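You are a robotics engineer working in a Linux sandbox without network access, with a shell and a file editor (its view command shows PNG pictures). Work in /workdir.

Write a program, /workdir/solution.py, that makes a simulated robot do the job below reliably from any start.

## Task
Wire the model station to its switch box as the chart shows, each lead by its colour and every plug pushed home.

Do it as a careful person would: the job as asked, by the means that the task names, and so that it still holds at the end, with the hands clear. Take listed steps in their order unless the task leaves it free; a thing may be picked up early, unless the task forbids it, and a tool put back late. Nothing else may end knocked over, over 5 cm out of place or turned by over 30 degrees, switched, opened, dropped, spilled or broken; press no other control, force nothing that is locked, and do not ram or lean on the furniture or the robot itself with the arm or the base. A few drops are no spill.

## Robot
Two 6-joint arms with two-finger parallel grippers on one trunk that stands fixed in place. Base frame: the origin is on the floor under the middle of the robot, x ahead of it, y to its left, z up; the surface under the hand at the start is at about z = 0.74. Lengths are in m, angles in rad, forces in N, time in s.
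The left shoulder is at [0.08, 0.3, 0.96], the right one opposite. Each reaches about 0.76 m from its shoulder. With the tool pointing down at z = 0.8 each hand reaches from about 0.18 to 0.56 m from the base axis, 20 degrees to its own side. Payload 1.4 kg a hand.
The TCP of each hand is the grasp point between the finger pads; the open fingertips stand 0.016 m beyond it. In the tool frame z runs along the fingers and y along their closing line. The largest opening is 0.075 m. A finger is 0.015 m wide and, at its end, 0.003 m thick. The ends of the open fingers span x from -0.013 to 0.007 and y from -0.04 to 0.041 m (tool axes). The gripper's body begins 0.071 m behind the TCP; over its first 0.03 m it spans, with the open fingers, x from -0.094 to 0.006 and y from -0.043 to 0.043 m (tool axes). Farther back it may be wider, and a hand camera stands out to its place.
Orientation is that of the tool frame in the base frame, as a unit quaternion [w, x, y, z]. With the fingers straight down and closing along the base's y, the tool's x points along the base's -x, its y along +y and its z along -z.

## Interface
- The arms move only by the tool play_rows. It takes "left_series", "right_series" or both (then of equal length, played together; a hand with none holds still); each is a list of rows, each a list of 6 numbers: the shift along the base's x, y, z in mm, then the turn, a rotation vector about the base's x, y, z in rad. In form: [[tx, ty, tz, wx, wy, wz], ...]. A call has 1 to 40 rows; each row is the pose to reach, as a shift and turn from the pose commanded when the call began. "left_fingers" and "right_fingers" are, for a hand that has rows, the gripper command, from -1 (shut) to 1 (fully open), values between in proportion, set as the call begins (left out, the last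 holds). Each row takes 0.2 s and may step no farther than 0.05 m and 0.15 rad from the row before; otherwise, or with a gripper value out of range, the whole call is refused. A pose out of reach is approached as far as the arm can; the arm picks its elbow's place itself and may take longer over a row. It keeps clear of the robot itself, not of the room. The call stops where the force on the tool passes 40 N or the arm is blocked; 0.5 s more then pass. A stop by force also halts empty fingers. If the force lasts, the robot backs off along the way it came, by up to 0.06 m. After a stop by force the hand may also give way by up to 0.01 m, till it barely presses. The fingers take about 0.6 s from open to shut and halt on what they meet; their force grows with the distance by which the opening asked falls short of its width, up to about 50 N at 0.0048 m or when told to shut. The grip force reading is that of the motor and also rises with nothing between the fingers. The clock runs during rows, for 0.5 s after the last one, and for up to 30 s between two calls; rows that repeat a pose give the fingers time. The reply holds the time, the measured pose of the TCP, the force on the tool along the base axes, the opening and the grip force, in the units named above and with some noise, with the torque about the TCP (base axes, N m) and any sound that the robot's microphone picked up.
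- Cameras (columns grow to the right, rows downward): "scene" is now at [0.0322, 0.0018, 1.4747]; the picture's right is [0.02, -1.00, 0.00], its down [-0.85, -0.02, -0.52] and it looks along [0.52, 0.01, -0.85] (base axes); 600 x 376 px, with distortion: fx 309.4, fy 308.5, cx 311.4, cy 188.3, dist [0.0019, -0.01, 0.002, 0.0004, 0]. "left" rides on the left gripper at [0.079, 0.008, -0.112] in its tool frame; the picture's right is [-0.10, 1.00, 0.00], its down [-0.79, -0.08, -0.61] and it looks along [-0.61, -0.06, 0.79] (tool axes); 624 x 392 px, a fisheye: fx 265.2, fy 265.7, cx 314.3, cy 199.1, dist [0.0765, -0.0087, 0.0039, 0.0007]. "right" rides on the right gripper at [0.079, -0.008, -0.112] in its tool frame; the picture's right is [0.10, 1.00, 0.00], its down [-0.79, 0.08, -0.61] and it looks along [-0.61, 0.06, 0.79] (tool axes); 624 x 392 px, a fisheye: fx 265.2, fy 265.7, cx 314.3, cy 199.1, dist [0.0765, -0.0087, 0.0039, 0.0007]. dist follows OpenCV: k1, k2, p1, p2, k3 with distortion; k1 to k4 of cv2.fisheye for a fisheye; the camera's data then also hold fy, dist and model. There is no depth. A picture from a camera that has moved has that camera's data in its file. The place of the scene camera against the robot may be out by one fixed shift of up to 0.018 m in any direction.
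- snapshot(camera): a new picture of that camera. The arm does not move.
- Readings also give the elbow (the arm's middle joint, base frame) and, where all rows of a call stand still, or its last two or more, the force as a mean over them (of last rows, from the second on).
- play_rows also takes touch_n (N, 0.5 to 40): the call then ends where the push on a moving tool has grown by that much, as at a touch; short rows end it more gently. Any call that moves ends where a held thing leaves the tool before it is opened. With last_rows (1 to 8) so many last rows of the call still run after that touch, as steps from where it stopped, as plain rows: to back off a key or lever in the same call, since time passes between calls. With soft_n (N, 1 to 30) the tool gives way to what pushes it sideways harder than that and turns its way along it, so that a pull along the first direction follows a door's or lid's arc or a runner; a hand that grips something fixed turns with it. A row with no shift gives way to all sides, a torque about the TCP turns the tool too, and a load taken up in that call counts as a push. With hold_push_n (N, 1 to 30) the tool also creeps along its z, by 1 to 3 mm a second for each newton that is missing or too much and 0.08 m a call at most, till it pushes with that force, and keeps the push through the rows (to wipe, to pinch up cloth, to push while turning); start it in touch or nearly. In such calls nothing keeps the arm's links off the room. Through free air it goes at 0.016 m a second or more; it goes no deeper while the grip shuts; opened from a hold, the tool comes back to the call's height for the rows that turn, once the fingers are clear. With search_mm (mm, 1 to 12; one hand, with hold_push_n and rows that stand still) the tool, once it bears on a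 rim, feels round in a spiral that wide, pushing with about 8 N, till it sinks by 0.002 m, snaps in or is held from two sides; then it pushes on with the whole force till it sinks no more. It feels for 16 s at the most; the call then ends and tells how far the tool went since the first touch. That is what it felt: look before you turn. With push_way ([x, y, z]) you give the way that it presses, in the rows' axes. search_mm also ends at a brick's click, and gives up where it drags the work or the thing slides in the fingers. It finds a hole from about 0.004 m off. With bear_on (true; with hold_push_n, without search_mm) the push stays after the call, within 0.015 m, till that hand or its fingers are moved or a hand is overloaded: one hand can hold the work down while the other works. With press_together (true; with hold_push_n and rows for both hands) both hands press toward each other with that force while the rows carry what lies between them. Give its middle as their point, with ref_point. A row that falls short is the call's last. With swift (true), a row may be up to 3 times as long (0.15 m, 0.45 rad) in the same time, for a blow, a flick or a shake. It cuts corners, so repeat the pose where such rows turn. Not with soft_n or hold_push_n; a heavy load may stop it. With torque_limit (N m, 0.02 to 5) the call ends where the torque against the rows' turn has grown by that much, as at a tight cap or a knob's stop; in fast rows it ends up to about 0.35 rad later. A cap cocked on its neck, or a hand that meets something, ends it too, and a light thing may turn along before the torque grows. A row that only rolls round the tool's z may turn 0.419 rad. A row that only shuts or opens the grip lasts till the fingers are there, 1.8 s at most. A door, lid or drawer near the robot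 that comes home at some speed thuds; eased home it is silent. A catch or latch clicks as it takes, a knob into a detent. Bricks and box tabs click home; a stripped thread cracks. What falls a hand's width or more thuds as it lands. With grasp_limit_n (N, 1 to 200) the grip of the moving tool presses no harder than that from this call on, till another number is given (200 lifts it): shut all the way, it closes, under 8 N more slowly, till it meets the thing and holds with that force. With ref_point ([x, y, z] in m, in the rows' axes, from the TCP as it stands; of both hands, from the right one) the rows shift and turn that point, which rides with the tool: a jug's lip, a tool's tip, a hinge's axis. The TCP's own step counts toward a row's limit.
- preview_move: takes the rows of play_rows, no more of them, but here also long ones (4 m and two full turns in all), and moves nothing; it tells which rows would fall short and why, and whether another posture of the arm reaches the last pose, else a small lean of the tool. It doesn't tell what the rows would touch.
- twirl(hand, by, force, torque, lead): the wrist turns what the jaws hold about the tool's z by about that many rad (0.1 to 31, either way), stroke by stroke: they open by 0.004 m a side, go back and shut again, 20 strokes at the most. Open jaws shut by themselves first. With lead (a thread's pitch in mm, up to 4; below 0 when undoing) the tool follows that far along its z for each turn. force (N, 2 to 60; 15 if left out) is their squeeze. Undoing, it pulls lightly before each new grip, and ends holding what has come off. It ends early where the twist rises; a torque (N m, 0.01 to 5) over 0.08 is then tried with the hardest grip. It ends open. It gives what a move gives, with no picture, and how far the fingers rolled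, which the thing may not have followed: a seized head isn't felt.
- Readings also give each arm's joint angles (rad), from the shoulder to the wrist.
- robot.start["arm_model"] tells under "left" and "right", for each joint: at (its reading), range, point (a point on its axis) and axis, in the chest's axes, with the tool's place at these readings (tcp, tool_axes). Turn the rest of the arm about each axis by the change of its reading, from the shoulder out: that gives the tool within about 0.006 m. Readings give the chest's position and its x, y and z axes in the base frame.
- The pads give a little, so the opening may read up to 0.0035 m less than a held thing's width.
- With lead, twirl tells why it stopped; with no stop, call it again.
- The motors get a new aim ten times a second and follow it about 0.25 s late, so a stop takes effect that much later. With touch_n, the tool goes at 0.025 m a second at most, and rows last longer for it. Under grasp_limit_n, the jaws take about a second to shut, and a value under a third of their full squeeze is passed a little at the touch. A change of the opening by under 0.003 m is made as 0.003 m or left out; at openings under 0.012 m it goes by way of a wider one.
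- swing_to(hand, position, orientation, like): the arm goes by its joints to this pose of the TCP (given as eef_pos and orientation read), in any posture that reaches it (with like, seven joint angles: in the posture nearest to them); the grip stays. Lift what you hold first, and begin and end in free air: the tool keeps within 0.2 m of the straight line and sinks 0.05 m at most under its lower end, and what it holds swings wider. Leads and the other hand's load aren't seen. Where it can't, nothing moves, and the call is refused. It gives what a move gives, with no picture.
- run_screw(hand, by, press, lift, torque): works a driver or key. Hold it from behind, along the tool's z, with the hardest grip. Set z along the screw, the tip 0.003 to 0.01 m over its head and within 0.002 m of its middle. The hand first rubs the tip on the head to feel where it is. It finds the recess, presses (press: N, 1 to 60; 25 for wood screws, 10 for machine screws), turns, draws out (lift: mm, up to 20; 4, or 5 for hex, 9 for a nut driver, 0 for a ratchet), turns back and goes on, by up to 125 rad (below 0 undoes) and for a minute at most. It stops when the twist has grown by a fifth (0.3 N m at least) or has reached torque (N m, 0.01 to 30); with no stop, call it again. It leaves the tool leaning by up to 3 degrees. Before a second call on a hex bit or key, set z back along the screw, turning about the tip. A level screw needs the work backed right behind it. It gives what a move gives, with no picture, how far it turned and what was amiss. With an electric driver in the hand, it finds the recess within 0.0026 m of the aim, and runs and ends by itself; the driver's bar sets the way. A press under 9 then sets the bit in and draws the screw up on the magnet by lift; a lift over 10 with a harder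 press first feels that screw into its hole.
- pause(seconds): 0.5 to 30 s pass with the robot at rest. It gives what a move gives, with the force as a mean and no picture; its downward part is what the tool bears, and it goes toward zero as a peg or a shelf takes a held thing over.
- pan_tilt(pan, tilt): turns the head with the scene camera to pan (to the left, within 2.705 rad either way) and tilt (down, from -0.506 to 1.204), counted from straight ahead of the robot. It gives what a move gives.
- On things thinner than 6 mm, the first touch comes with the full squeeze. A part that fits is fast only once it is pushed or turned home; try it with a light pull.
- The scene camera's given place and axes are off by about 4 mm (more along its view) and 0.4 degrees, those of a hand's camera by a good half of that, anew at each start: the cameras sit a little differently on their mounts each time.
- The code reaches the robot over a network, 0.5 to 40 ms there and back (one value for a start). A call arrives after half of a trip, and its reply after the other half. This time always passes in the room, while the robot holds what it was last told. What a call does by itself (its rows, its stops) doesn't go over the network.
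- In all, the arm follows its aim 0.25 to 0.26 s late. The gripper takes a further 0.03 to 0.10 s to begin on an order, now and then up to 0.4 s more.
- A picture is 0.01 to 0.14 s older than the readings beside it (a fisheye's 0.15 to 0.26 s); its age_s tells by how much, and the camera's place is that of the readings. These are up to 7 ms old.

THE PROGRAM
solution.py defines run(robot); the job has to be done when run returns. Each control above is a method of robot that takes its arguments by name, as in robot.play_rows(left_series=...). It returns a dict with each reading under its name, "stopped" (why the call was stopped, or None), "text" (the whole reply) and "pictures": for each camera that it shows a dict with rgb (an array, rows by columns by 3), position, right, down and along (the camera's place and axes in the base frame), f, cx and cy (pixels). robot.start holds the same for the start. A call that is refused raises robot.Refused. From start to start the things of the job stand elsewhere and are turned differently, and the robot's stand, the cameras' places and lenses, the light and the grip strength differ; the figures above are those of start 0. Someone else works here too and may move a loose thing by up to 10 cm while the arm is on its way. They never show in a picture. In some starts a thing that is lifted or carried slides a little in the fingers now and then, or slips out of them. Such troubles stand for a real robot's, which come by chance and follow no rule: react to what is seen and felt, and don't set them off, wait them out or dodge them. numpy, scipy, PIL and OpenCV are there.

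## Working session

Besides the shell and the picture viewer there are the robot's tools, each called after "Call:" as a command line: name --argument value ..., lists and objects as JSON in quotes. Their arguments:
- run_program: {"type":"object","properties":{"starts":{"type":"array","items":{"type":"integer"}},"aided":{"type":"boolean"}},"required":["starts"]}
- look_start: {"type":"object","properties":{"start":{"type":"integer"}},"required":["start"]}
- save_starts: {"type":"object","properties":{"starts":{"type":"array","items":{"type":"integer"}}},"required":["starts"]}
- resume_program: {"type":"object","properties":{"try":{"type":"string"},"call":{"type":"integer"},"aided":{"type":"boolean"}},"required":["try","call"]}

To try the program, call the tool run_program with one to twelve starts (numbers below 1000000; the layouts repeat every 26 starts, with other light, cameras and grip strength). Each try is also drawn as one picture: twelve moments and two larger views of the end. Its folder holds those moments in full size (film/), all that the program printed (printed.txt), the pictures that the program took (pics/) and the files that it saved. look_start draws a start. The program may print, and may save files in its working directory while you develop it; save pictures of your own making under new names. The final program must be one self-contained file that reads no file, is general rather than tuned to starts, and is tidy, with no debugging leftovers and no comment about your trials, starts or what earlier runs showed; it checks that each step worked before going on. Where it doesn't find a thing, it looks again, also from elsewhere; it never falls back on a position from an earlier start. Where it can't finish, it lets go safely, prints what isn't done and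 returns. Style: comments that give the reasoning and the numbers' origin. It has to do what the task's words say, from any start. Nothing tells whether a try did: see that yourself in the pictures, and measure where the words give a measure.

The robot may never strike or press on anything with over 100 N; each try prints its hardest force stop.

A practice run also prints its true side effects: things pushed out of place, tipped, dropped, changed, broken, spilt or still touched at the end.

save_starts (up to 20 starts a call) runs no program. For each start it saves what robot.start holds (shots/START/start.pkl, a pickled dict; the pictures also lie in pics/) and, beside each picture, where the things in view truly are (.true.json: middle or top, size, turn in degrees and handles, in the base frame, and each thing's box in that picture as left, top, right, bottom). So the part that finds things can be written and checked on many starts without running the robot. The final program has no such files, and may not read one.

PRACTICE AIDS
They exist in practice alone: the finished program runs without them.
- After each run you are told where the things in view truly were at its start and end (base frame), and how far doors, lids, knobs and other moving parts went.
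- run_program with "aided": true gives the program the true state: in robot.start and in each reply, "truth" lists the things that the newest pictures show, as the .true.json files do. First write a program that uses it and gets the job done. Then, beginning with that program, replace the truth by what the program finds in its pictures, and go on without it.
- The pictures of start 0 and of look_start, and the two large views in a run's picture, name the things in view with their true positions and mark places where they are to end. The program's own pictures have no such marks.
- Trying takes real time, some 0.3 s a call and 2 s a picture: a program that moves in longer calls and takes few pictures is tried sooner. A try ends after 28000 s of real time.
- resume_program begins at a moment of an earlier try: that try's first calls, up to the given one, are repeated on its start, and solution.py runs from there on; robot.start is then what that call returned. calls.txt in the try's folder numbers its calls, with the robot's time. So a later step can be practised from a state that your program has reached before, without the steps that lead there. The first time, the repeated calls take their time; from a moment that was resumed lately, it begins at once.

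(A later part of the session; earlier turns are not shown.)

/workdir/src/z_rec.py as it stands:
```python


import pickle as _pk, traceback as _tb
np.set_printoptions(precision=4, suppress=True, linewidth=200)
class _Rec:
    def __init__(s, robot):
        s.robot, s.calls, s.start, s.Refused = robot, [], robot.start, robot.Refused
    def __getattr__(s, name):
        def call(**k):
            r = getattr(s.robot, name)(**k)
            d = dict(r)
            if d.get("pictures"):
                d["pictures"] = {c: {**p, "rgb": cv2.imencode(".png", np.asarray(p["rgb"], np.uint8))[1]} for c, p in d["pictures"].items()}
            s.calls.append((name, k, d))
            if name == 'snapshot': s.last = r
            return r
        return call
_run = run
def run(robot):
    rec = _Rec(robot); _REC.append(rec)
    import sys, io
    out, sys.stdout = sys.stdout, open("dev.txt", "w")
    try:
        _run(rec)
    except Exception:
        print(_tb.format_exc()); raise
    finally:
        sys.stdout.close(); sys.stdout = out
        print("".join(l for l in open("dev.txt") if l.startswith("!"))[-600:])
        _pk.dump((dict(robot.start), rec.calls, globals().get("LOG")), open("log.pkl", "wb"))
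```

View /workdir/v/a.png

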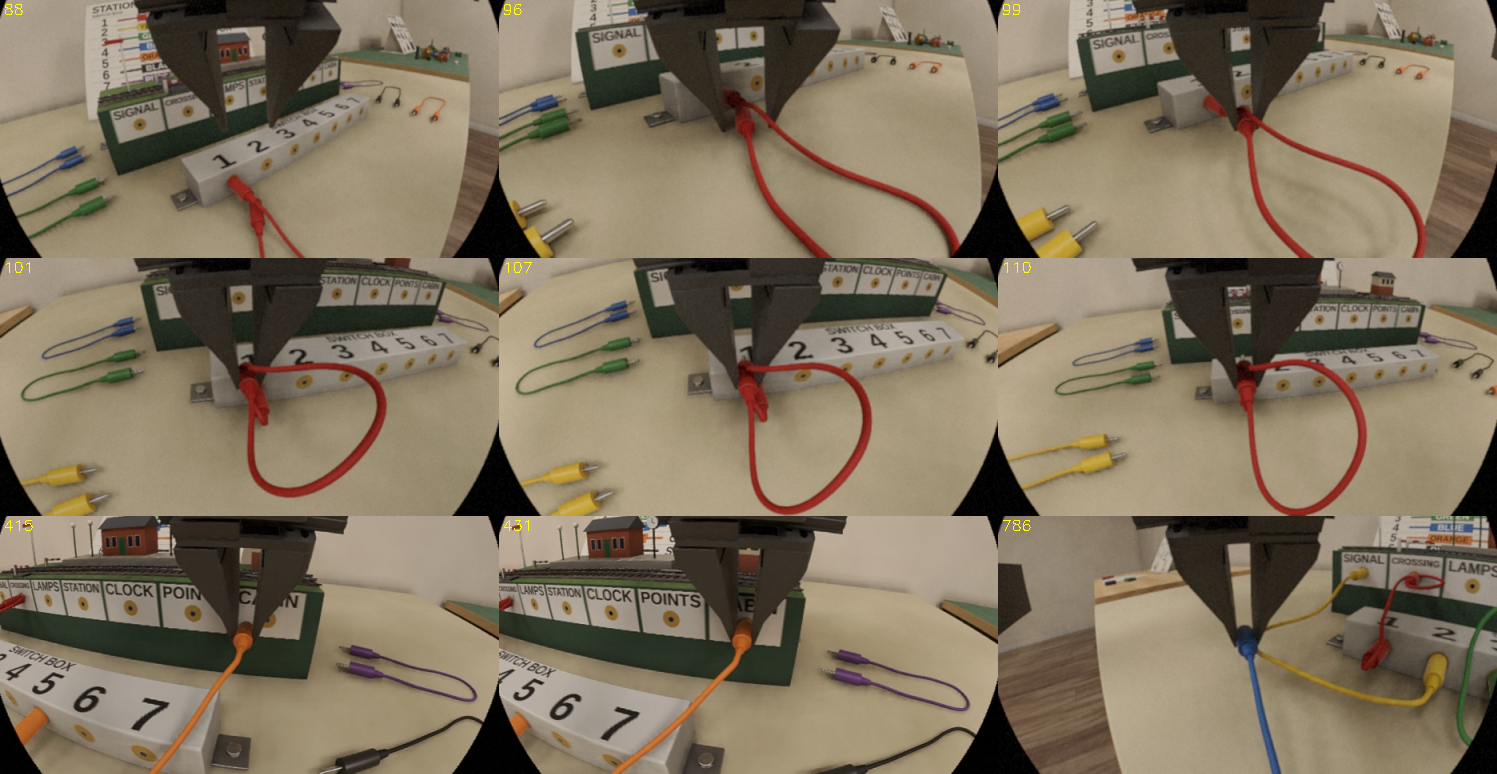

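```bash
cd /workdir; ls; wc -l src/*; cat b.sh build.sh
```

```text
__pycache__
b.sh
build.sh
cal.pkl
dev.py
devlib.py
dv.py
mont.py
pics
runs
shots
solution.py
src
start0
t1.py
t10.py
t11.py
t12.py
t13.py
t14.py
t15.py
t16.py
t17.py
t18.py
t19.py
t2.py
t20.py
t21.py
t22.py
t23.py
t24.py
t25.py
t3.py
t4.py
t5.py
t6.py
t7.py
t8.py
t9.py
v
  116 src/a_geom.py
  255 src/b_arm.py
  278 src/c_rig.py
   51 src/cam.py
  191 src/d_plug.py
  477 src/e_job.py
   40 src/exp1.py
   34 src/exp2.py
   14 src/exp3.py
   23 src/exp4.py
   20 src/exp5.py
   54 src/kin.py
  105 src/units.py
  111 src/x1.py
   24 src/y_dev.py
   30 src/z_rec.py
 1823 total
#!/bin/bash
./build.sh src/e_job.py "$@" src/y_dev.py src/z_rec.py
#!/bin/bash
# usage: build.sh [extra files]
cat src/a_geom.py src/b_arm.py src/c_rig.py src/d_plug.py "$@" > solution.py
python -m py_compile solution.py
```

```bash
cd /workdir; cat src/a_geom.py src/b_arm.py
```

```text
import cv2
import numpy as np

TABLE = 0.74
UP = np.array([0.0, 0.0, 1.0])
rad = np.radians


# ---------------------------------------------------------------- geometry

def unit(v):
    v = np.asarray(v, float)
    return v / np.linalg.norm(v, axis=-1, keepdims=True)


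def rotm(vector):
    return cv2.Rodrigues(np.array(vector, float).reshape(3, 1))[0]


def rotv(matrix):
    return cv2.Rodrigues(np.array(matrix, float))[0].ravel()


def squared_up(columns):
    """The rotation nearest to three rounded axes."""
    u, _, vt = np.linalg.svd(np.array(columns, float).T)
    return u @ vt


def wrap(angle):
    return (angle + np.pi) % (2 * np.pi) - np.pi


def heading(yaw, pitch=0.0):
    yaw, pitch = np.broadcast_arrays(yaw, pitch)
    return np.stack([np.cos(yaw) * np.cos(pitch), np.sin(yaw) * np.cos(pitch), np.sin(pitch)], -1)


def tool_axes(yaw, tilt, lean=0.0):
    """Fingers down, tilted toward the heading yaw and then leant about that heading."""
    return rotm([0, 0, yaw]) @ rotm([lean, 0, 0]) @ rotm([0, -tilt, 0]) @ np.diag([-1.0, 1.0, -1.0])


def lattice(origin, across, down, nx, ny):
    return origin + np.arange(nx)[None, :, None] * across + np.arange(ny)[:, None, None] * down


def likeness(a, b):
    """Normalised correlation of two patches."""
    a, b = (x.reshape(-1, x.shape[2] if x.ndim == 3 else 1) for x in (a, b))
    a, b = a - a.mean(0), b - b.mean(0)
    return float((a * b).sum() / np.sqrt((a * a).sum() * (b * b).sum() + 1e-9))


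def vertex(three):
    """Offset of a parabola's top from the middle one of three samples."""
    bend = 2 * three[1] - three[0] - three[2]
    return 0.5 * (three[2] - three[0]) / bend if bend > 1e-9 else 0.0


class View:
    """A picture with its camera model; p and R are the camera's place and axes."""

    def __init__(self, picture):
        self.rgb = np.asarray(picture["rgb"], np.float32)
        # Red and blue are enough to tell gold, white, green and black apart.
        self.tone = np.ascontiguousarray(self.rgb[..., ::2])
        self.given_p = np.array(picture["position"], float)
        self.given_R = squared_up([picture["right"], picture["down"], picture["along"]])
        self.p, self.R = self.given_p, self.given_R
        self.f = np.array([picture["f"], picture.get("fy", picture["f"])])
        self.c = np.array([picture["cx"], picture["cy"]])
        self.k = np.array(picture.get("dist", np.zeros(5)), float)
        self.fisheye = picture.get("model") == "fisheye"
        self.free = np.ones(self.rgb.shape[:2], np.uint8)  # pixels that the robot does not cover
        if self.fisheye:
            rows, cols = np.indices(self.free.shape)
            self.free[np.hypot(cols - self.c[0], rows - self.c[1]) > 1.19 * self.f[0]] = 0  # black beyond the lens
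        self.maps = {}

    def project(self, points):
        x, y, z = np.moveaxis((np.asarray(points, float) - self.p) @ self.R, -1, 0)
        k = self.k
        if self.fisheye:
            r = np.hypot(x, y) + 1e-12
            t = np.minimum(np.arctan2(r, z), 1.6)
            t2 = t * t
            s = t * (1 + t2 * (k[0] + t2 * (k[1] + t2 * (k[2] + t2 * k[3])))) / r
            return np.stack([x * s, y * s], -1) * self.f + self.c
        z = np.maximum(z, 0.6 * np.hypot(x, y) + 1e-9)  # the lens model folds back far outside the picture
        x, y = x / z, y / z
        r2 = x * x + y * y
        s = 1 + r2 * (k[0] + r2 * (k[1] + r2 * k[4]))
        return np.stack([x * s + 2 * k[2] * x * y + k[3] * (r2 + 2 * x * x),
                         y * s + k[2] * (r2 + 2 * y * y) + 2 * k[3] * x * y], -1) * self.f + self.c

    @staticmethod
    def pick(image, uv):
        uv = np.asarray(uv, np.float32)
        grid = uv.reshape(-1, uv.shape[-2] if uv.ndim > 2 else 1, 2)
        values = cv2.remap(image, grid, None, cv2.INTER_LINEAR)
        return values.reshape(uv.shape[:-1] + image.shape[2:])

    def sample(self, image, points):
        return self.pick(image, self.project(points))

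    def sees(self, points):
        return self.sample(self.free, points) > 0

    def cover(self, corners, margin):
        """Marks the outline of a convex solid, grown by margin pixels, as hidden."""
        hull = cv2.convexHull(np.round(self.project(corners)).astype(np.int32))
        cv2.fillConvexPoly(self.free, hull, 0)
        if margin:
            cv2.polylines(self.free, [hull], True, 0, 2 * margin)


# ---------------------------------------------------------------- arms

JOINTS = [0, 1, 3, 4, 5, 6]  # the model's third joint is a dummy
# N m/rad: the slope of the torque reading over the lag behind the command, pressing on a fixed thing.
STIFFNESS = np.array([80.0, 80.0, 80.0, 10.0, 10.0, 10.0])
# rad: how far friction lets each joint rest short of its command.
DEAD_BAND = np.array([0.003, 0.006, 0.005, 0.005, 0.005, 0.004])
# Corners of one finger in the tool frame: x, thickness, z (measured in side views).
FINGER = np.array([[0.0065, 0.002, 0.015], [-0.004, 0.002, 0.015], [0.007, 0.007, -0.008],
                   [-0.021, 0.007, -0.008], [0.008, 0.030, -0.058], [-0.064, 0.030, -0.058]])


class Setback(Exception):
    """A step did not work; the job goes on by looking again."""


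class Chain:
    """Kinematics of one arm."""

    def __init__(self, model, chest):
        self.at = np.array(model["at"])[JOINTS]
        self.low, self.high = np.array(model["range"])[JOINTS].T
        self.points = np.array(model["point"])[JOINTS] + chest
        self.axes = unit(np.array(model["axis"])[JOINTS])
        self.tcp = np.array(model["tcp"]) + chest
        self.tool = squared_up(model["tool_axes"])
        self.hand = np.linalg.norm(self.tcp - self.points[3])  # from the wrist to the TCP

    def frames(self, q):
        """The tool's place and axes, and a point on and the direction of each joint's axis."""
        R, t, points, axes = np.eye(3), np.zeros(3), [], []
        for point, axis, angle in zip(self.points, self.axes, q - self.at):
            points.append(R @ point + t)
            axes.append(R @ axis)
            R = R @ rotm(axis * angle)
            t = points[-1] - R @ point
        return R @ self.tcp + t, R @ self.tool, np.array(points), np.array(axes)

    def pose(self, q):
        return self.frames(q)[:2]

    def jacobian(self, q, at):
        _, _, points, axes = self.frames(q)
        return np.vstack([np.cross(axes, at - points).T, axes.T])

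    def weight_torques(self, q):
        """Gravity's torque on each joint, for a rough guess of the links' masses (kg)."""
        p, R, points, axes = self.frames(q)
        links = [(1.0, points[1:3].mean(0)), (0.9, points[2:4].mean(0)), (0.4, points[3:5].mean(0)),
                 (0.4, points[5]), (0.7, p - 0.12 * R[:, 2])]
        torques = np.zeros(6)
        for n, (mass, middle) in enumerate(links, 2):
            torques[:n] += (np.cross(middle - points[:n], -9.8 * mass * UP) * axes[:n]).sum(1)
        return torques

    def solve(self, p, R, q=None):
        """Joint angles for a tool pose, elbow up, whatever the joints' limits; None if out of reach."""
        if np.linalg.norm(p - self.hand * R[:, 2] - self.points[0]) > 0.6:  # far beyond upper arm and forearm
            return None
        if q is None:
            swing = np.arctan2(*(p - self.hand * R[:, 2] - self.points[0])[1::-1])
            roll = wrap(np.arctan2(-R[0, 1], R[1, 1]) - swing)
            q = np.array([swing * self.axes[0, 2], 0.6, 1.4, 0.6, 1.57, -roll * self.axes[0, 2]])
        for _ in range(25):
            at, turned, points, axes = self.frames(q)
            miss = np.r_[p - at, 0.2 * rotv(R @ turned.T)]  # 0.2 m, the hand's length, weighs turn against shift
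            if np.abs(miss).max() < 3e-5:
                return q
            J = np.vstack([np.cross(axes, at - points).T, 0.2 * axes.T])
            step = np.linalg.solve(J.T @ J + 2e-5 * np.eye(6), J.T @ miss)
            q = q + step * min(1.0, 0.5 / np.abs(step).max())
            q[2] = max(q[2], 0.05)
        return None

    def room(self, q):
        """rad left to the nearest joint limit; an elbow under 0.3 rad counts as stretched out."""
        return min((q - self.low).min(), (self.high - q).min(), q[2] - 0.3)


class Arm:
    """Moves one arm in terms of where its hand truly is."""

    # Unknowns per arm and their spread: joint zeros (rad), sag (rad per N m), camera mount (m, rad).
    MEAN = np.r_[np.zeros(6), 0, 0.002, 0, 0.009, 0.006, 0, np.zeros(6)]
    SPREAD = np.r_[[0.03] * 6, 1e-5, 0.002, 0.002, 0.01, 0.01, 0.01, [0.0025] * 3, [0.004] * 3]

    def __init__(self, robot, side):
        self.robot, self.side = robot, side
        self.sign = 1 if side == "left" else -1
        self.chain = Chain(robot.start["arm_model"][side], np.array(robot.start["chest position"]))
        self.errors = self.MEAN.copy()
        self.rest = (np.zeros(3), np.eye(3))  # what the newest picture showed beyond the model
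        self.read(robot.start)
        self.command = self.q.copy()
        self.lead, self.braced = np.zeros(6), False
        self.sounds = ""

    def read(self, reply):
        w, *xyz = unit(reply[self.side + "_orientation"])
        R = rotm(unit(xyz) * 2 * np.arctan2(np.linalg.norm(xyz), w))
        # The pose reads finer than the joint angles do.
        rough = np.array(reply[self.side + "_joint angles"])[JOINTS]
        fine = self.chain.solve(np.array(reply[self.side + "_eef_pos"]), R, rough)
        self.q = rough if fine is None else fine
        self.gap = reply[self.side + "_finger_gap"]
        self.force = np.array(reply[self.side + "_force"])
        self.reply = reply

    def offsets(self, q):
        return self.errors[:6] + self.errors[6:12] * self.chain.weight_torques(q)

    def pose(self, q=None):
        q = self.q if q is None else q
        p, R = self.chain.pose(q + self.offsets(q))
        shift, turn = self.rest
        return turn @ p + shift, turn @ R

    def angles(self, p, R, near=None):
        """Motor angles that truly bring the tool to this pose, or None."""
        shift, turn = self.rest
        q = self.chain.solve(turn.T @ (p - shift), turn.T @ R, near)
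        return None if q is None else q - self.offsets(q - self.errors[:6])

    def room(self, p, R):
        q = self.angles(p, R)
        return -1.0 if q is None else self.chain.room(q)

    def bracing(self, q, force, at):
        """How far the command must lead the joints for the hand to exert just this force at a point."""
        return self.chain.jacobian(q, at)[:3].T @ force / STIFFNESS

    def play(self, commands, opening=None, step=0.04, hold=1, **options):
        """Runs the joints through these commands, step m a row at most. False if the robot stopped it."""
        path, last = [], self.command
        for q in commands:
            n = 1
            while True:
                qs = [last + (q - last) * k / n for k in range(n + 1)]
                poses = [self.chain.pose(x) for x in qs]
                # 0.13 rad leaves a margin to the 0.15 rad that a row may turn.
                excess = max(max(np.linalg.norm(b[0] - a[0]) / step, np.linalg.norm(rotv(b[1] @ a[1].T)) / 0.13)
                             for a, b in zip(poses, poses[1:]))
                if excess <= 1:
                    break
                n = int(np.ceil(n * excess))
            path += list(zip(qs[1:], poses[1:]))
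            last = q
        path += path[-1:] * hold
        if opening is not None:
            options[self.side + "_fingers"] = float(np.clip(2 * opening / 0.075 - 1, -1, 1))
        while path:
            p0, R0 = self.chain.pose(self.command)
            # Rotation vectors stay unambiguous while a call turns by well under half a turn.
            count = next((k for k, (_, (_, R)) in enumerate(path[:40]) if np.trace(R @ R0.T) < -0.5), 40)
            part, path = path[:count], path[count:]
            rows = [np.r_[1000 * (p - p0), rotv(R @ R0.T)].round(5).tolist() for _, (p, R) in part]
            self.read(self.robot.play_rows(**{self.side + "_series": rows}, **options))
            self.sounds += "".join(self.reply["text"].partition("heard")[2].splitlines()[:1])
            TRACE(self, part[-1][0])
            if self.reply["stopped"] or "out of reach" in self.reply["text"]:
                self.command, self.braced = self.q.copy(), False
                return False
            self.command = part[-1][0]
        return True

    def move(self, commands, **options):
        """A move through free air, which nothing should stop."""
        self.braced = False
        if not self.play(commands, **options):
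            raise Setback("the arm was stopped")

    def path(self, poses):
        """Commands that lead through tool poses on straight lines."""
        p0, R0 = self.pose()
        q, commands = self.q, []
        for p, R in poses:
            end = self.angles(p, R)
            if end is None:
                raise Setback("out of reach")
            n = int(np.ceil(np.linalg.norm(p - p0) / 0.04))
            start, turn = q, rotv(R @ R0.T)
            for k in np.arange(1, n) / n:
                # The turn follows the joints, so that the wrist goes round the way it can.
                between = start + (end - start) * k
                q = self.angles(p0 + (p - p0) * k, self.pose(between)[1], between)
                commands.append(between if q is None or self.chain.room(q) < 0 else q)
            commands.append(end)
            q, p0, R0 = end, p, R
        return commands

    def go(self, poses, **options):
        self.move(self.path(poses), **options)

    def stroke(self, p, R, way, within=0.0004):
        """Arrives at a pose moving along way, and learns how far the command must lead for that.

        Every joint starts from behind its dead band, so friction is the same each time and can be allowed for.
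        """
        goal, behind = self.angles(p, R, self.q), self.angles(p - 0.008 * way, R, self.q)
        if goal is None or behind is None:
            raise Setback("out of reach")
        run_up = goal - behind + 2 * DEAD_BAND * np.sign(goal - behind)
        for _ in range(4):
            self.move([goal + self.lead - share * run_up for share in (1, 1, 0.6, 0.3, 0.1, 0)], step=0.02)
            self.lead = np.clip(self.lead + goal - self.q, -0.03, 0.03)
            if np.linalg.norm(self.pose()[0] - p) < within:
                break

    def press(self, p, R, force, at, **options):
        """Goes on from a stroke to a pose in touch and builds up a force there, acting at the tool's point at."""
        q = self.angles(p, R, self.q)
        if q is None:
            raise Setback("out of reach")
        # The first millimetres are slow and unbraced: bracing bends the path of a hand that is still free.
        onset = [] if self.braced else [(self.command + q + self.lead) / 2] + [q + self.lead] * 2
        self.braced = bool(np.any(force))
        return self.play(onset + [q + self.lead + self.bracing(q, force, p + R @ at)], step=0.008, hold=2, **options)

    def fingers(self, pose=None, gap=None):
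        """The corners of both fingers in the base frame."""
        p, R = pose or self.pose()
        half = (self.gap if gap is None else gap) / 2
        corners = np.vstack([FINGER * [1, 0, 1], FINGER]) + [0, half, 0]
        return [(corners * [1, s, 1]) @ R.T + p for s in (1, -1)]

    def place(self, view):
        """Puts a picture's camera where the model of the arm's errors says it is."""
        p0, R0 = self.chain.pose(self.q)
        p, R = self.pose()
        view.p = p + R @ (R0.T @ (view.given_p - p0) + self.errors[12:15])
        view.R = R @ rotm(self.errors[15:]) @ R0.T @ view.given_R

    def pin(self, view):
        """The reverse: takes the hand to be where a tracked picture says."""
        p, R = view.p, view.R
        self.rest = (np.zeros(3), np.eye(3))
        self.place(view)
        turn = R @ view.R.T
        self.rest = (p - turn @ view.p, turn)
        view.p, view.R = p, R

    def sensitivity(self, view):
        """Shift and turn of the camera for a change in each unknown."""
        J = self.chain.jacobian(self.q + self.offsets(self.q), view.p)
        return np.hstack([J, J * self.chain.weight_torques(self.q), np.kron(np.eye(2), self.pose()[1])])

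    def snapshot(self):
        view = View(self.robot.snapshot(camera=self.side)["pictures"][self.side])
        self.place(view)
        for finger in self.fingers():
            view.cover(finger, 2)
        view.free[int(0.74 * len(view.free)):] = 0  # the gripper's body fills the bottom of the picture
        return view
```

```bash
cd /workdir; cat src/c_rig.py src/d_plug.py
```

```text
# ---------------------------------------------------------------- station and switch box

CELL = 0.0006  # m a pixel in straightened faces: about what a hand's camera resolves when close


class Unit:
    """The station or the box. pose is x, y and yaw of the foot of its front's middle; local x leads into it."""

    def __init__(self, pitch, socket_z, width, height, depth):
        self.pitch, self.socket_z = pitch, socket_z
        self.width, self.height, self.depth = width, height, depth
        self.pose = np.zeros(3)

    def world(self, local, pose=None):
        x, y, yaw = self.pose if pose is None else pose
        return np.asarray(local, float) @ rotm(yaw * UP).T + [x, y, TABLE]

    def local(self, points):
        return (np.asarray(points, float) - [*self.pose[:2], TABLE]) @ rotm(self.pose[2] * UP)

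    def socket(self, k):
        """Socket k, counted from the left and from 0."""
        return self.world([0, (3 - k) * self.pitch, self.socket_z])

    def distance(self, points):
        """Of points from the unit's block."""
        half = np.array([self.depth, self.width, self.height]) / 2
        return np.linalg.norm(np.maximum(np.abs(self.local(points) - half * [1, 0, 1]) - half, 0), axis=-1)


class Face:
    """A unit's front or top as a straightened picture, with marks that can be found again."""

    RIM = 50   # cells around the face
    HALF = 15  # a mark is a patch of 19 mm, enough for a socket's ring

    def __init__(self, owner, top=False):
        self.owner = owner
        rim = self.RIM * CELL
        self.across = np.array([0, -CELL, 0])
        if top:
            self.normal, self.down, tall = UP, np.array([-CELL, 0, 0]), owner.depth
            self.origin = np.array([owner.depth + rim, owner.width / 2 + rim, owner.height])
        else:
            self.normal, self.down, tall = np.array([-1.0, 0, 0]), -CELL * UP, owner.height
            self.origin = np.array([0, owner.width / 2 + rim, owner.height + rim])
        self.points = lattice(self.origin, self.across, self.down,
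                              int(owner.width / CELL) + 2 * self.RIM, int(tall / CELL) + 2 * self.RIM)
        self.texture, self.marks = None, []
        self.total, self.weights = 0.0, 1e-9

    def cell(self, local):
        return tuple(int(round((local - self.origin) @ way / CELL ** 2)) for way in (self.across, self.down))

    def sketch(self, labels):
        """Draws a front from its measures: 14.6 mm gold rings, on the station in 59 by 40 mm white labels."""
        owner = self.owner
        y, z = self.points[..., 1], self.points[..., 2]
        dy, dz = (y / owner.pitch + 0.5) % 1 * owner.pitch - owner.pitch / 2, z - owner.socket_z
        beyond = np.abs(y) > 3.5 * owner.pitch
        layers = [(np.minimum(owner.width / 2 - np.abs(y), z), (0.15, 0.15) if labels else (0.85, 0.85))]
        if labels:
            layers += [(np.minimum(0.0295 - np.abs(dy), 0.0198 - np.abs(dz - 0.0047)) - beyond, (1, 1)),
                       (np.minimum(0.026 - np.abs(dy), 0.005 - np.abs(dz - 0.0175)) - beyond, (0.65, 0.65))]
        layers += [(0.0073 - np.hypot(dy, dz) - beyond, (0.8, 0.25)),
                   (0.0022 - np.hypot(dy, dz) - beyond, (0.15, 0.15))]
        image = np.full(y.shape + (2,), (0.9, 0.75))  # the table's tone
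        for depth, tone in layers:
            image += np.clip(depth / CELL + 0.5, 0, 1)[..., None] * (tone - image)
        self.texture = cv2.GaussianBlur(image.astype(np.float32), (0, 0), 1.5)
        self.marks = [self.cell([0, k * owner.pitch, owner.socket_z]) for k in range(-3, 4)]
        if labels:
            self.marks += [self.cell([0, (k + 0.5) * owner.pitch, owner.socket_z - 0.013]) for k in range(-4, 4)]

    def gather(self, view):
        """Adds a tracked picture to the face's mean picture; near and square views count most."""
        points = self.owner.world(self.points)
        rays = self.owner.local(view.p) - self.points
        weight = view.sees(points) * (np.maximum(rays @ self.normal, 0) / (rays ** 2).sum(-1) ** 1.25) ** 3
        weight = cv2.GaussianBlur(cv2.erode(weight, np.ones((15, 15))), (0, 0), 3)[..., None]
        self.total, self.weights = self.total + weight * view.sample(view.tone, points), self.weights + weight

    def learn(self, marks):
        """Adds marks in the lettering, so that the face can be tracked when plugs hide its rings."""
        self.texture = (self.total / self.weights).astype(np.float32)
        self.marks = self.marks + [self.cell(mark) for mark in marks]

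    def matches(self, view, reach):
        """Looks for each mark within reach (m) of where it should be: (unit, place on it, pixel)."""
        if not self.marks:
            return []
        h, r = self.HALF, int(reach / CELL)
        cols, rows = np.array(self.marks).T
        places = self.points[rows, cols]
        facing = unit(self.owner.local(view.p) - places) @ self.normal > 0.22
        found = []
        for i, j, place, ok in zip(cols, rows, places, facing & view.sees(self.owner.world(places))):
            if not ok:
                continue
            corner = place - (h + r) * (self.across + self.down)
            side = 2 * (h + r) + 1
            patch = view.sample(view.tone, self.owner.world(lattice(corner, self.across, self.down, side, side)))
            fit = cv2.matchTemplate(patch, self.texture[j - h:j + h + 1, i - h:i + h + 1], cv2.TM_CCOEFF_NORMED)
            _, score, _, (a, b) = cv2.minMaxLoc(fit)
            if score > 0.78 and 0 < a < 2 * r and 0 < b < 2 * r:
                seen = (place + (a - r + vertex(fit[b, a - 1:a + 2])) * self.across
                        + (b - r + vertex(fit[b - 1:b + 2, a])) * self.down)
                found.append((self.owner, place, view.project(self.owner.world(seen))))
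        return found

    def slide(self, view, pose, sideways, upward):
        """Slides the whole face in its plane over a picture: the best likeness and its shift."""
        k = 4
        cut = np.s_[self.RIM:-self.RIM + 12:k, self.RIM - 12:-self.RIM + 12:k]
        model = np.ascontiguousarray(cv2.GaussianBlur(self.texture, (0, 0), 2.5)[cut])
        nx, ny = int(sideways / CELL / k), int(upward / CELL / k)
        corner = self.points[cut][0, 0] - k * (nx * self.across + ny * self.down)
        points = lattice(corner, k * self.across, k * self.down, model.shape[1] + 2 * nx, model.shape[0] + 2 * ny)
        fit = cv2.matchTemplate(view.sample(view.tone, self.owner.world(points, pose)), model, cv2.TM_CCOEFF_NORMED)
        _, score, _, (a, b) = cv2.minMaxLoc(fit)
        return score, k * ((a - nx) * self.across + (b - ny) * self.down)


class Rig:
    """Station and box, which are screwed down and so also serve to calibrate the arms.

    One Kalman filter holds their poses and both arms' errors; every picture that shows them improves it.
    """

    GAP = 0.105  # from the box's front to the station's, as built; refined by the filter
    # What the model of an arm leaves unexplained in one picture (m, rad).
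    UNEXPLAINED = np.array([0.0007] * 3 + [0.0025] * 3)

    def __init__(self, arms):
        self.arms = arms
        self.station = Unit(pitch=0.062, socket_z=0.0575, width=0.454, height=0.085, depth=0.13)
        self.box = Unit(pitch=0.042, socket_z=0.018, width=0.316, height=0.0334, depth=0.0445)
        self.front, self.box_front, self.box_top = Face(self.station), Face(self.box), Face(self.box, top=True)
        self.front.sketch(labels=True)
        self.box_front.sketch(labels=False)
        # The scene camera places both to 15 mm and 1 degree, and much better against each other.
        both, each = np.diag([0.015, 0.015, 0.02]) ** 2, np.diag([0.002, 0.002, 0.005]) ** 2
        self.information = np.diag(np.r_[np.ones(6), Arm.SPREAD, Arm.SPREAD] ** -2.0)
        self.information[:6, :6] = np.linalg.inv(np.block([[both + each, both], [both, both + each]]))

    @property
    def state(self):
        return np.r_[self.station.pose, self.box.pose, self.arms[0].errors, self.arms[1].errors]

    @state.setter
    def state(self, x):
        self.station.pose, self.box.pose, self.arms[0].errors, self.arms[1].errors = np.split(x.copy(), [3, 6, 24])

    def distance(self, points):
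        """Of points from the box with its lugs, the station, the models on its top and the chart behind it."""
        local = self.station.local(points)
        blocks = [((0.0, 0.13), 0.227, 0.085), ((0.012, 0.13), 0.22, 0.17), ((0.13, 0.25), 0.24, 0.4),
                  ((-self.GAP, -0.06), 0.158, 0.034), ((-0.093, -0.072), 0.18, 0.005)]
        return np.min([np.linalg.norm(np.maximum(np.maximum([x0, -half, -1] - local, local - [x1, half, top]), 0), axis=-1)
                       for (x0, x1), half, top in blocks], 0)

    def hides(self, view, points):
        """Whether the rig covers points near the table or stands between them and a camera."""
        rays = view.p - points
        rays = rays / rays[..., 2:]
        return np.any([self.distance(points + rays * height) < 0.002 for height in (0, 0.026, 0.075, 0.15)], 0)

    def locate(self, view):
        """The station's pose in a scene picture, coarse to fine, and how well it fits."""
        best, pose = -1.0, np.array([0.52, 0.0, 0.0])
        for depth, turn, count, sideways in ((0.20, 0.4, (41, 11), 0.3), (0.008, 0.05, (9, 11), 0.015)):
            start = pose
            for dx in np.linspace(-depth, depth, count[0]):
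                for yaw in np.linspace(-turn, turn, count[1]):
                    trial = start + [dx, 0, yaw]
                    score, shift = self.front.slide(view, trial, sideways, 0)
                    if score > best:
                        best, pose = score, np.r_[self.station.world(shift, trial)[:2], trial[2]]
        return pose, best

    def set(self, pose):
        self.station.pose = pose.copy()
        self.box.pose = np.r_[self.station.world([-self.GAP, 0, 0])[:2], pose[2]]

    def lock(self, arm, view):
        """First contact of an uncalibrated camera, which may be 6 degrees and 2 cm off, with the rig."""
        middle = self.station.socket(3)
        ray = unit(middle - view.p)

        def aim(sideways, upward):
            score, shift = self.front.slide(view, self.station.pose, sideways, upward)
            seen = unit(self.station.world(self.station.local(middle) + shift) - view.p)
            view.R = rotm(np.cross(seen, ray)) @ view.R
            return score, view.p, view.R

        _, p, R = aim(0, 0.06)
        guesses = []
        for nearer in np.linspace(-0.024, 0.024, 7):
            for roll in rad(np.linspace(-6, 6, 9)):
                view.p, view.R = p + nearer * ray, rotm(ray * roll) @ R
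                aim(0.05, 0.012)
                guesses.append(aim(0.01, 0.005))
        for _, view.p, view.R in sorted(guesses, key=lambda guess: -guess[0])[:8]:
            # The labels repeat, but 17 of the 22 sketched marks fit only if both rows are matched the right way.
            if self.track(arm, view, (0.012, 0.006, 0.003), least=17):
                return True
        return False

    def track(self, arm, view, reaches=(0.007, 0.003), least=7, learn=True):
        """Corrects the camera's pose and the filter by the marks in a picture. False if too few fit.

        An arm that presses on something bends, so the filter must not learn from such a picture.
        """
        before, rest = self.state, arm.rest
        for reach in reaches:
            found = [m for face in (self.front, self.box_front, self.box_top) for m in face.matches(view, reach)]
            if len(found) < 7:
                break
            information, misses = self.adjust(arm, view, found, before)
        else:
            view.fit = (int((misses < 1.2).sum()), len(found), float(np.median(misses)))  # DEV
            if (misses < 1.2).sum() >= max(least, 0.6 * len(found)):
                if learn:
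                    self.information = information
                else:
                    self.state = before
                    arm.pin(view)
                return True
        self.state, arm.rest = before, rest
        arm.place(view)
        return False

    def adjust(self, arm, view, found, before):
        """Gauss-Newton on the filter's state and this picture's own six unknowns, deaf to wrong matches."""
        n = len(before)
        prior = np.zeros((n + 6, n + 6))
        prior[:n, :n], prior[n:, n:] = self.information, np.diag(self.UNEXPLAINED ** -2)
        pixels = np.array([m[2] for m in found])
        first = 6 + 18 * self.arms.index(arm)
        change = np.zeros(n + 6)
        for scale in (30, 8, 3, 1.5, 0.8, 0.6, 0.6, None):
            self.state = before + change[:n]
            arm.rest = (np.zeros(3), np.eye(3))
            arm.place(view)
            view.p, view.R = view.p + change[n:n + 3], rotm(change[n + 3:]) @ view.R
            arm.pin(view)
            points = np.array([owner.world(place) for owner, place, _ in found])
            at = view.project(points)
            misses = np.linalg.norm(pixels - at, axis=1)
            if scale is None:
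                break
            slope = np.stack([(view.project(points + 1e-5 * e) - at) / 1e-5 for e in np.eye(3)], -1)
            H = np.zeros((len(found), 2, n + 6))
            H[..., n:] = np.concatenate([-slope, np.cross(slope, (points - view.p)[:, None])], -1)
            H[..., first:first + 18] = H[..., n:] @ arm.sensitivity(view)
            for row, point, gradient, (owner, _, _) in zip(H, points, slope, found):
                k = 0 if owner is self.station else 3
                row[:, k:k + 2] = gradient[:, :2]
                row[:, k + 2] = gradient @ np.cross(UP, point - owner.world([0, 0, 0]))
            # Marks match to about 0.4 pixels.
            weights = np.repeat(1 / (1 + (misses / scale) ** 2), 2) / 0.4 ** 2
            H = H.reshape(-1, n + 6)
            total = prior + H.T * weights @ H
            change += np.linalg.solve(total, H.T * weights @ (pixels - at).ravel() - prior @ change)
        return total[:n, :n] - total[:n, n:] @ np.linalg.solve(total[n:, n:], total[n:, :n]), misses

    def gather(self, view):
        self.front.gather(view)
        self.box_top.gather(view)

    def learn(self):
        station, box = self.station, self.box
        self.front.learn([[0, k * station.pitch + dy, station.socket_z + 0.0145]
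                                 for k in range(-3, 4) for dy in (-0.016, 0.016)])
        self.box_top.learn([[0.0145, k * box.pitch, box.height] for k in range(-3, 4)]
                           + [[0.036, dy, box.height] for dy in (-0.03, -0.01, 0.01, 0.03)])


# ---------------------------------------------------------------- plugs

PIN, BODY, CONE, RADIUS = 0.014, 0.024, 0.012, 0.006  # a plug's parts, measured in close pictures
LYING = TABLE + RADIUS
# Each lead's colour as a share of the table's, which cancels the light's and the camera's cast.
COLOURS = {"red": (0.85, 0.27, 0.26), "yellow": (1.11, 1.03, 0.47), "green": (0.40, 0.70, 0.42),
           "blue": (0.35, 0.56, 1.12), "orange": (1.07, 0.67, 0.34), "black": (0.2, 0.2, 0.2),
           "purple": (0.68, 0.42, 1.15)}
CHROMA = np.array([[1, -1, 0], [1, 1, -2]]) / np.sqrt([[2], [6]])


def table_colour(view, rig):
    """The bare table's colour: the commonest one on the top around the box."""
    points = rig.box.world(lattice(np.array([-0.14, -0.45, 0]), np.array([0, 0.006, 0]), np.array([0.006, 0, 0]), 150, 55))
    seen = view.sample(view.rgb, points)[view.sees(points)]
    seen = seen[(seen[:, 0] > 0.6 * np.percentile(seen[:, 0], 80)) & (seen[:, 2] < 0.9 * seen[:, 0])] if len(seen) else seen
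    return np.median(seen, 0) if len(seen) > 100 else None


def colour_map(view, colour):
    """How much each pixel looks like a lead of this colour, from 0 to about 1."""
    if colour not in view.maps:
        rgb = cv2.GaussianBlur(view.rgb, (0, 0), 0.6) / view.table
        chroma, light = rgb @ CHROMA.T, rgb.mean(-1)
        strength = np.linalg.norm(chroma, axis=-1)
        if colour == "black":
            share = np.clip((0.75 - rgb.max(-1)) / 0.5, 0, 1) * np.clip(2 - strength / 0.07, 0, 1)
        else:
            own = CHROMA @ COLOURS[colour]
            off = wrap(np.arctan2(chroma[..., 1], chroma[..., 0]) - np.arctan2(own[1], own[0]))
            # Red, orange and yellow lie 26 degrees of hue apart, blue and purple 35; green stands alone.
            width = rad({"green": 32, "blue": 19, "purple": 19}.get(colour, 14))
            full = np.linalg.norm(own) / (np.mean(COLOURS[colour]) + 0.5)
            share = strength / (light + 0.5) / full
            if colour in ("blue", "purple"):
                share = (share - 0.35) / 0.65  # against the beige table, white is a pale blue
            share = np.clip(share, 0, 1) * np.exp(-(off / width) ** 4)
        view.maps[colour] = share.astype(np.float32)
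    return view.maps[colour]


class Plug:
    """nose is the middle of the body's front, axis points along the pin."""

    def __init__(self, nose, axis, score=0.0):
        self.nose, self.axis, self.score = np.array(nose, float), unit(axis), score

    @property
    def yaw(self):
        return np.arctan2(self.axis[1], self.axis[0])

    def at(self, ahead):
        return self.nose + np.multiply.outer(ahead, self.axis)

    @property
    def middle(self):
        return self.at(-BODY / 2)

    def moved(self, p, R):
        return Plug(R @ self.nose + p, R @ self.axis, self.score)

    def seen_from(self, p, R):
        return Plug(R.T @ (self.nose - p), R.T @ self.axis, self.score)


def outline(view, noses, axes):
    """Points on the outlines of plugs as a camera sees them, the outward directions there, and which show."""
    rays = unit(noses - axes * BODY / 2 - view.p)
    cos = (rays * axes).sum(-1)[:, None]
    side = unit(np.cross(axes, rays))
    ahead = unit(axes - cos * rays)
    cos, sin = np.abs(cos), np.sqrt(1 - cos ** 2)
    # Rows of: place along the axis, radius, angle round the rim (0 is the front's middle).
    rims = np.array([(s, RADIUS, a) for s in np.linspace(-BODY, 0, 6) for a in (90, -90)]
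                    + [(0, RADIUS * 1.0, a) for a in (-65, -45, -28, -10, 10, 28, 45, 65)]
                    + [(-BODY, RADIUS, a) for a in (115, -115, 135, -135, 152, -152)]
                    + [(-BODY - f * CONE, 0.004 - 0.002 * f, a) for f in (0.35, 0.6, 0.85) for a in (90, -90)])
    along, radius, angle = rims[:, 0], rims[:, 1], rad(rims[:, 2])
    across, forward = radius * np.sin(angle), radius * np.cos(angle) * cos
    points = (noses[:, None] + along[:, None] * axes[:, None] + across[:, None] * side[:, None]
              + forward[..., None] * ahead[:, None])
    square = np.abs(np.cos(angle)) < 0.01
    out = unit((np.where(square, 1, cos + 0.15) * np.sin(angle))[..., None] * side[:, None]
               + np.cos(angle)[:, None] * ahead[:, None])
    # The cone hides the middle of the rear rim, unless the rim hides the cone.
    behind = (-BODY - along) * sin - forward
    shows = np.where(along < -BODY, behind > RADIUS * cos * 0.9,
                     (along > -BODY) | square | (np.abs(across) > 0.0042) | (RADIUS * cos > 0.6 * CONE * sin))
    return points, out, shows


def outline_scores(view, colour, noses, axes, blur, shows=None):
    """How well each pose has the colour just inside its outline and not just outside it."""
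    share = colour_map(view, colour)
    points, out, showing = outline(view, noses, axes)
    step = np.minimum(blur * np.linalg.norm(noses - view.p, axis=1) / view.f[0], 0.7 * RADIUS)[:, None, None]
    inner, outer = view.project(points - step * out), view.project(points + step * out)
    counts = (showing if shows is None else shows).astype(float)
    inside, outside = view.pick(share, inner), view.pick(share, outer)
    if colour == "black":  # a finger next to a black plug says nothing either way
        covered = 1 - view.pick(view.free, outer)
        outside = np.where(covered, 0.5 * inside, outside)
        inside = np.where(view.pick(view.free, inner), inside, 0.5 * inside + 0.5 * outside - 0.25 * (1 - covered))
    core = view.sample(share, noses[:, None] + np.linspace(-BODY, 0, 7)[1:-1, None] * axes[:, None]).mean(1)
    return 0.8 * ((inside - outside) * counts).sum(1) / counts.sum(1) + 0.2 * core


def fit_plug(views, colour, guess, search, trust=None):
    """Fits a plug's pose to pictures by sampling poses and closing in on the best ones.

    search and trust are spreads about the guess: along, sideways, up (m), yaw, pitch (rad). The first is where to
    look; the second what is known beforehand, which settles what one picture cannot show, such as the distance.
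    """
    random = np.random.default_rng(0)
    search = np.array(search, float)
    trust = search * 4 if trust is None else np.array(trust, float)
    side = unit(np.cross(UP, guess.axis))
    frame = np.array([guess.axis, side, np.cross(guess.axis, side)])

    def poses(x):
        axes = heading(x[:, 3], x[:, 4]) @ frame
        return guess.middle + x[:, :3] @ frame + axes * BODY / 2, axes

    mean, spread, shows = np.zeros(5), np.diag(search ** 2), {}
    for blur, count in ((4, 1500), (3, 600), (2.5, 400), (2, 300)) + ((1.4, 300),) * 5:
        x = np.vstack([mean, mean + random.standard_normal((count, 5)) @ np.linalg.cholesky(spread + 1e-14 * np.eye(5)).T])
        if blur < 2 and not shows:
            shows = {view: outline(view, *poses(x[:1]))[2].repeat(count + 1, 0) for view in views}
        scores = sum(outline_scores(view, colour, *poses(x), blur, shows.get(view)) for view in views)
        best = x[np.argsort(0.01 * ((x / trust) ** 2).sum(1) - scores)[:24]]
        mean, spread = best.mean(0), 2 * np.cov(best.T) + 0.02 * np.diag(np.diag(spread))
    nose, axis = poses(mean[None])
    return Plug(nose[0], axis[0], float(outline_scores(views[-1], colour, nose, axis, 2.5)[0]))


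def spot_plugs(view, colour, corner, size, level=LYING, keep=None):
    """Rough places of plugs that lie at a level within a rectangle, best first."""
    cell, half = 0.002, 14
    points = lattice(np.r_[corner, level], np.array([cell, 0, 0]), np.array([0, cell, 0]), *(np.array(size) / cell).astype(int))
    share = view.sample(colour_map(view, colour), points)
    share[~view.sees(points)] = 0.4 if colour == "black" else 0
    x, y = np.meshgrid(*[np.arange(-half, half + 1) * cell] * 2)
    yaws = rad(np.arange(0, 180, 15))
    fits = []
    for yaw in yaws:
        along, across = np.abs(x * np.cos(yaw) + y * np.sin(yaw)), np.abs(y * np.cos(yaw) - x * np.sin(yaw))
        body = (along < BODY / 2) & (across < RADIUS - 0.001)
        flanks = (along < BODY / 2 + 0.004) & (across > RADIUS + 0.002) & (across < RADIUS + 0.007)
        ends = (along > BODY / 2 + 0.006) & (along < BODY / 2 + 0.012) & (across < RADIUS + 0.002)
        kernel = body / body.sum() - 0.7 * flanks / flanks.sum() - 0.3 * ends / ends.sum()
        fits.append(cv2.filter2D(share, -1, kernel.astype(np.float32)))
    best = np.max(fits, 0) * view.sees(points) * (1 if keep is None else keep(points))
    peaks = np.argwhere((best > 0.25) & (best == cv2.dilate(best.astype(np.float64), np.ones((9, 9)))))
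    plugs = []
    for j, i in sorted(peaks, key=lambda peak: -best[tuple(peak)])[:5]:
        axis = heading(yaws[np.argmax([fit[j, i] for fit in fits])])
        both = [fit_plug([view], colour, Plug(points[j, i] + way * BODY / 2, way), (0.003, 0.002, 1e-4, 0.15, 1e-3))
                for way in (axis, -axis)]
        plugs.append(max(both, key=lambda plug: plug.score + 0.3 * cord_evidence(view, colour, plug)))
    return sorted(plugs, key=lambda plug: -plug.score)


def cord_evidence(view, colour, plug):
    """Colour behind a plug, where its cone and cord must be, less colour where its bare pin must be."""
    share = colour_map(view, colour)
    beyond = np.linspace(0.006, 0.018, 7)
    return float(view.sample(share, plug.at(-BODY - beyond)).mean() - view.sample(share, plug.at(beyond)).mean())



def find_nose(view, plug, reach):
    """Moves a held plug across its axis until its front rim fits the picture of that hand's camera.

    The fingers hide or shade the rest of it. Every lead is dark in at least one colour channel, the background is not.
    """
    cell = 0.00025
    top = unit(view.p - plug.nose - plug.axis * ((view.p - plug.nose) @ plug.axis))
    side = np.cross(top, plug.axis)
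    half, n = int(RADIUS / cell) + 10, int(reach / cell)
    corner = plug.nose - (half + n) * cell * (side + top)
    points = lattice(corner, cell * side, cell * top, 2 * (half + n) + 1, 2 * (half + n) + 1)
    pale = np.log(view.sample((view.rgb / view.table).min(-1).astype(np.float32), points) + 0.3)
    x, y = np.meshgrid(*[np.arange(-half, half + 1) * cell] * 2)
    beyond = (np.hypot(x, y) - RADIUS) / 0.0009
    # The finger on the camera's side hides the rim from about 50 degrees on.
    kernel = beyond * np.exp(-beyond ** 2) * (np.abs(np.arctan2(x, y)) < rad(52))
    kernel = np.where(kernel > 0, kernel / kernel[kernel > 0].sum(), -kernel / kernel[kernel < 0].sum())
    fit = cv2.matchTemplate(pale, kernel.astype(np.float32), cv2.TM_CCORR)
    _, score, _, (a, b) = cv2.minMaxLoc(fit[:, n // 2:n + n // 2 + 1])  # the fingers keep it centred
    return Plug(plug.nose + cell * ((a + n // 2 - n) * side + (b - n) * top), plug.axis, score)
```

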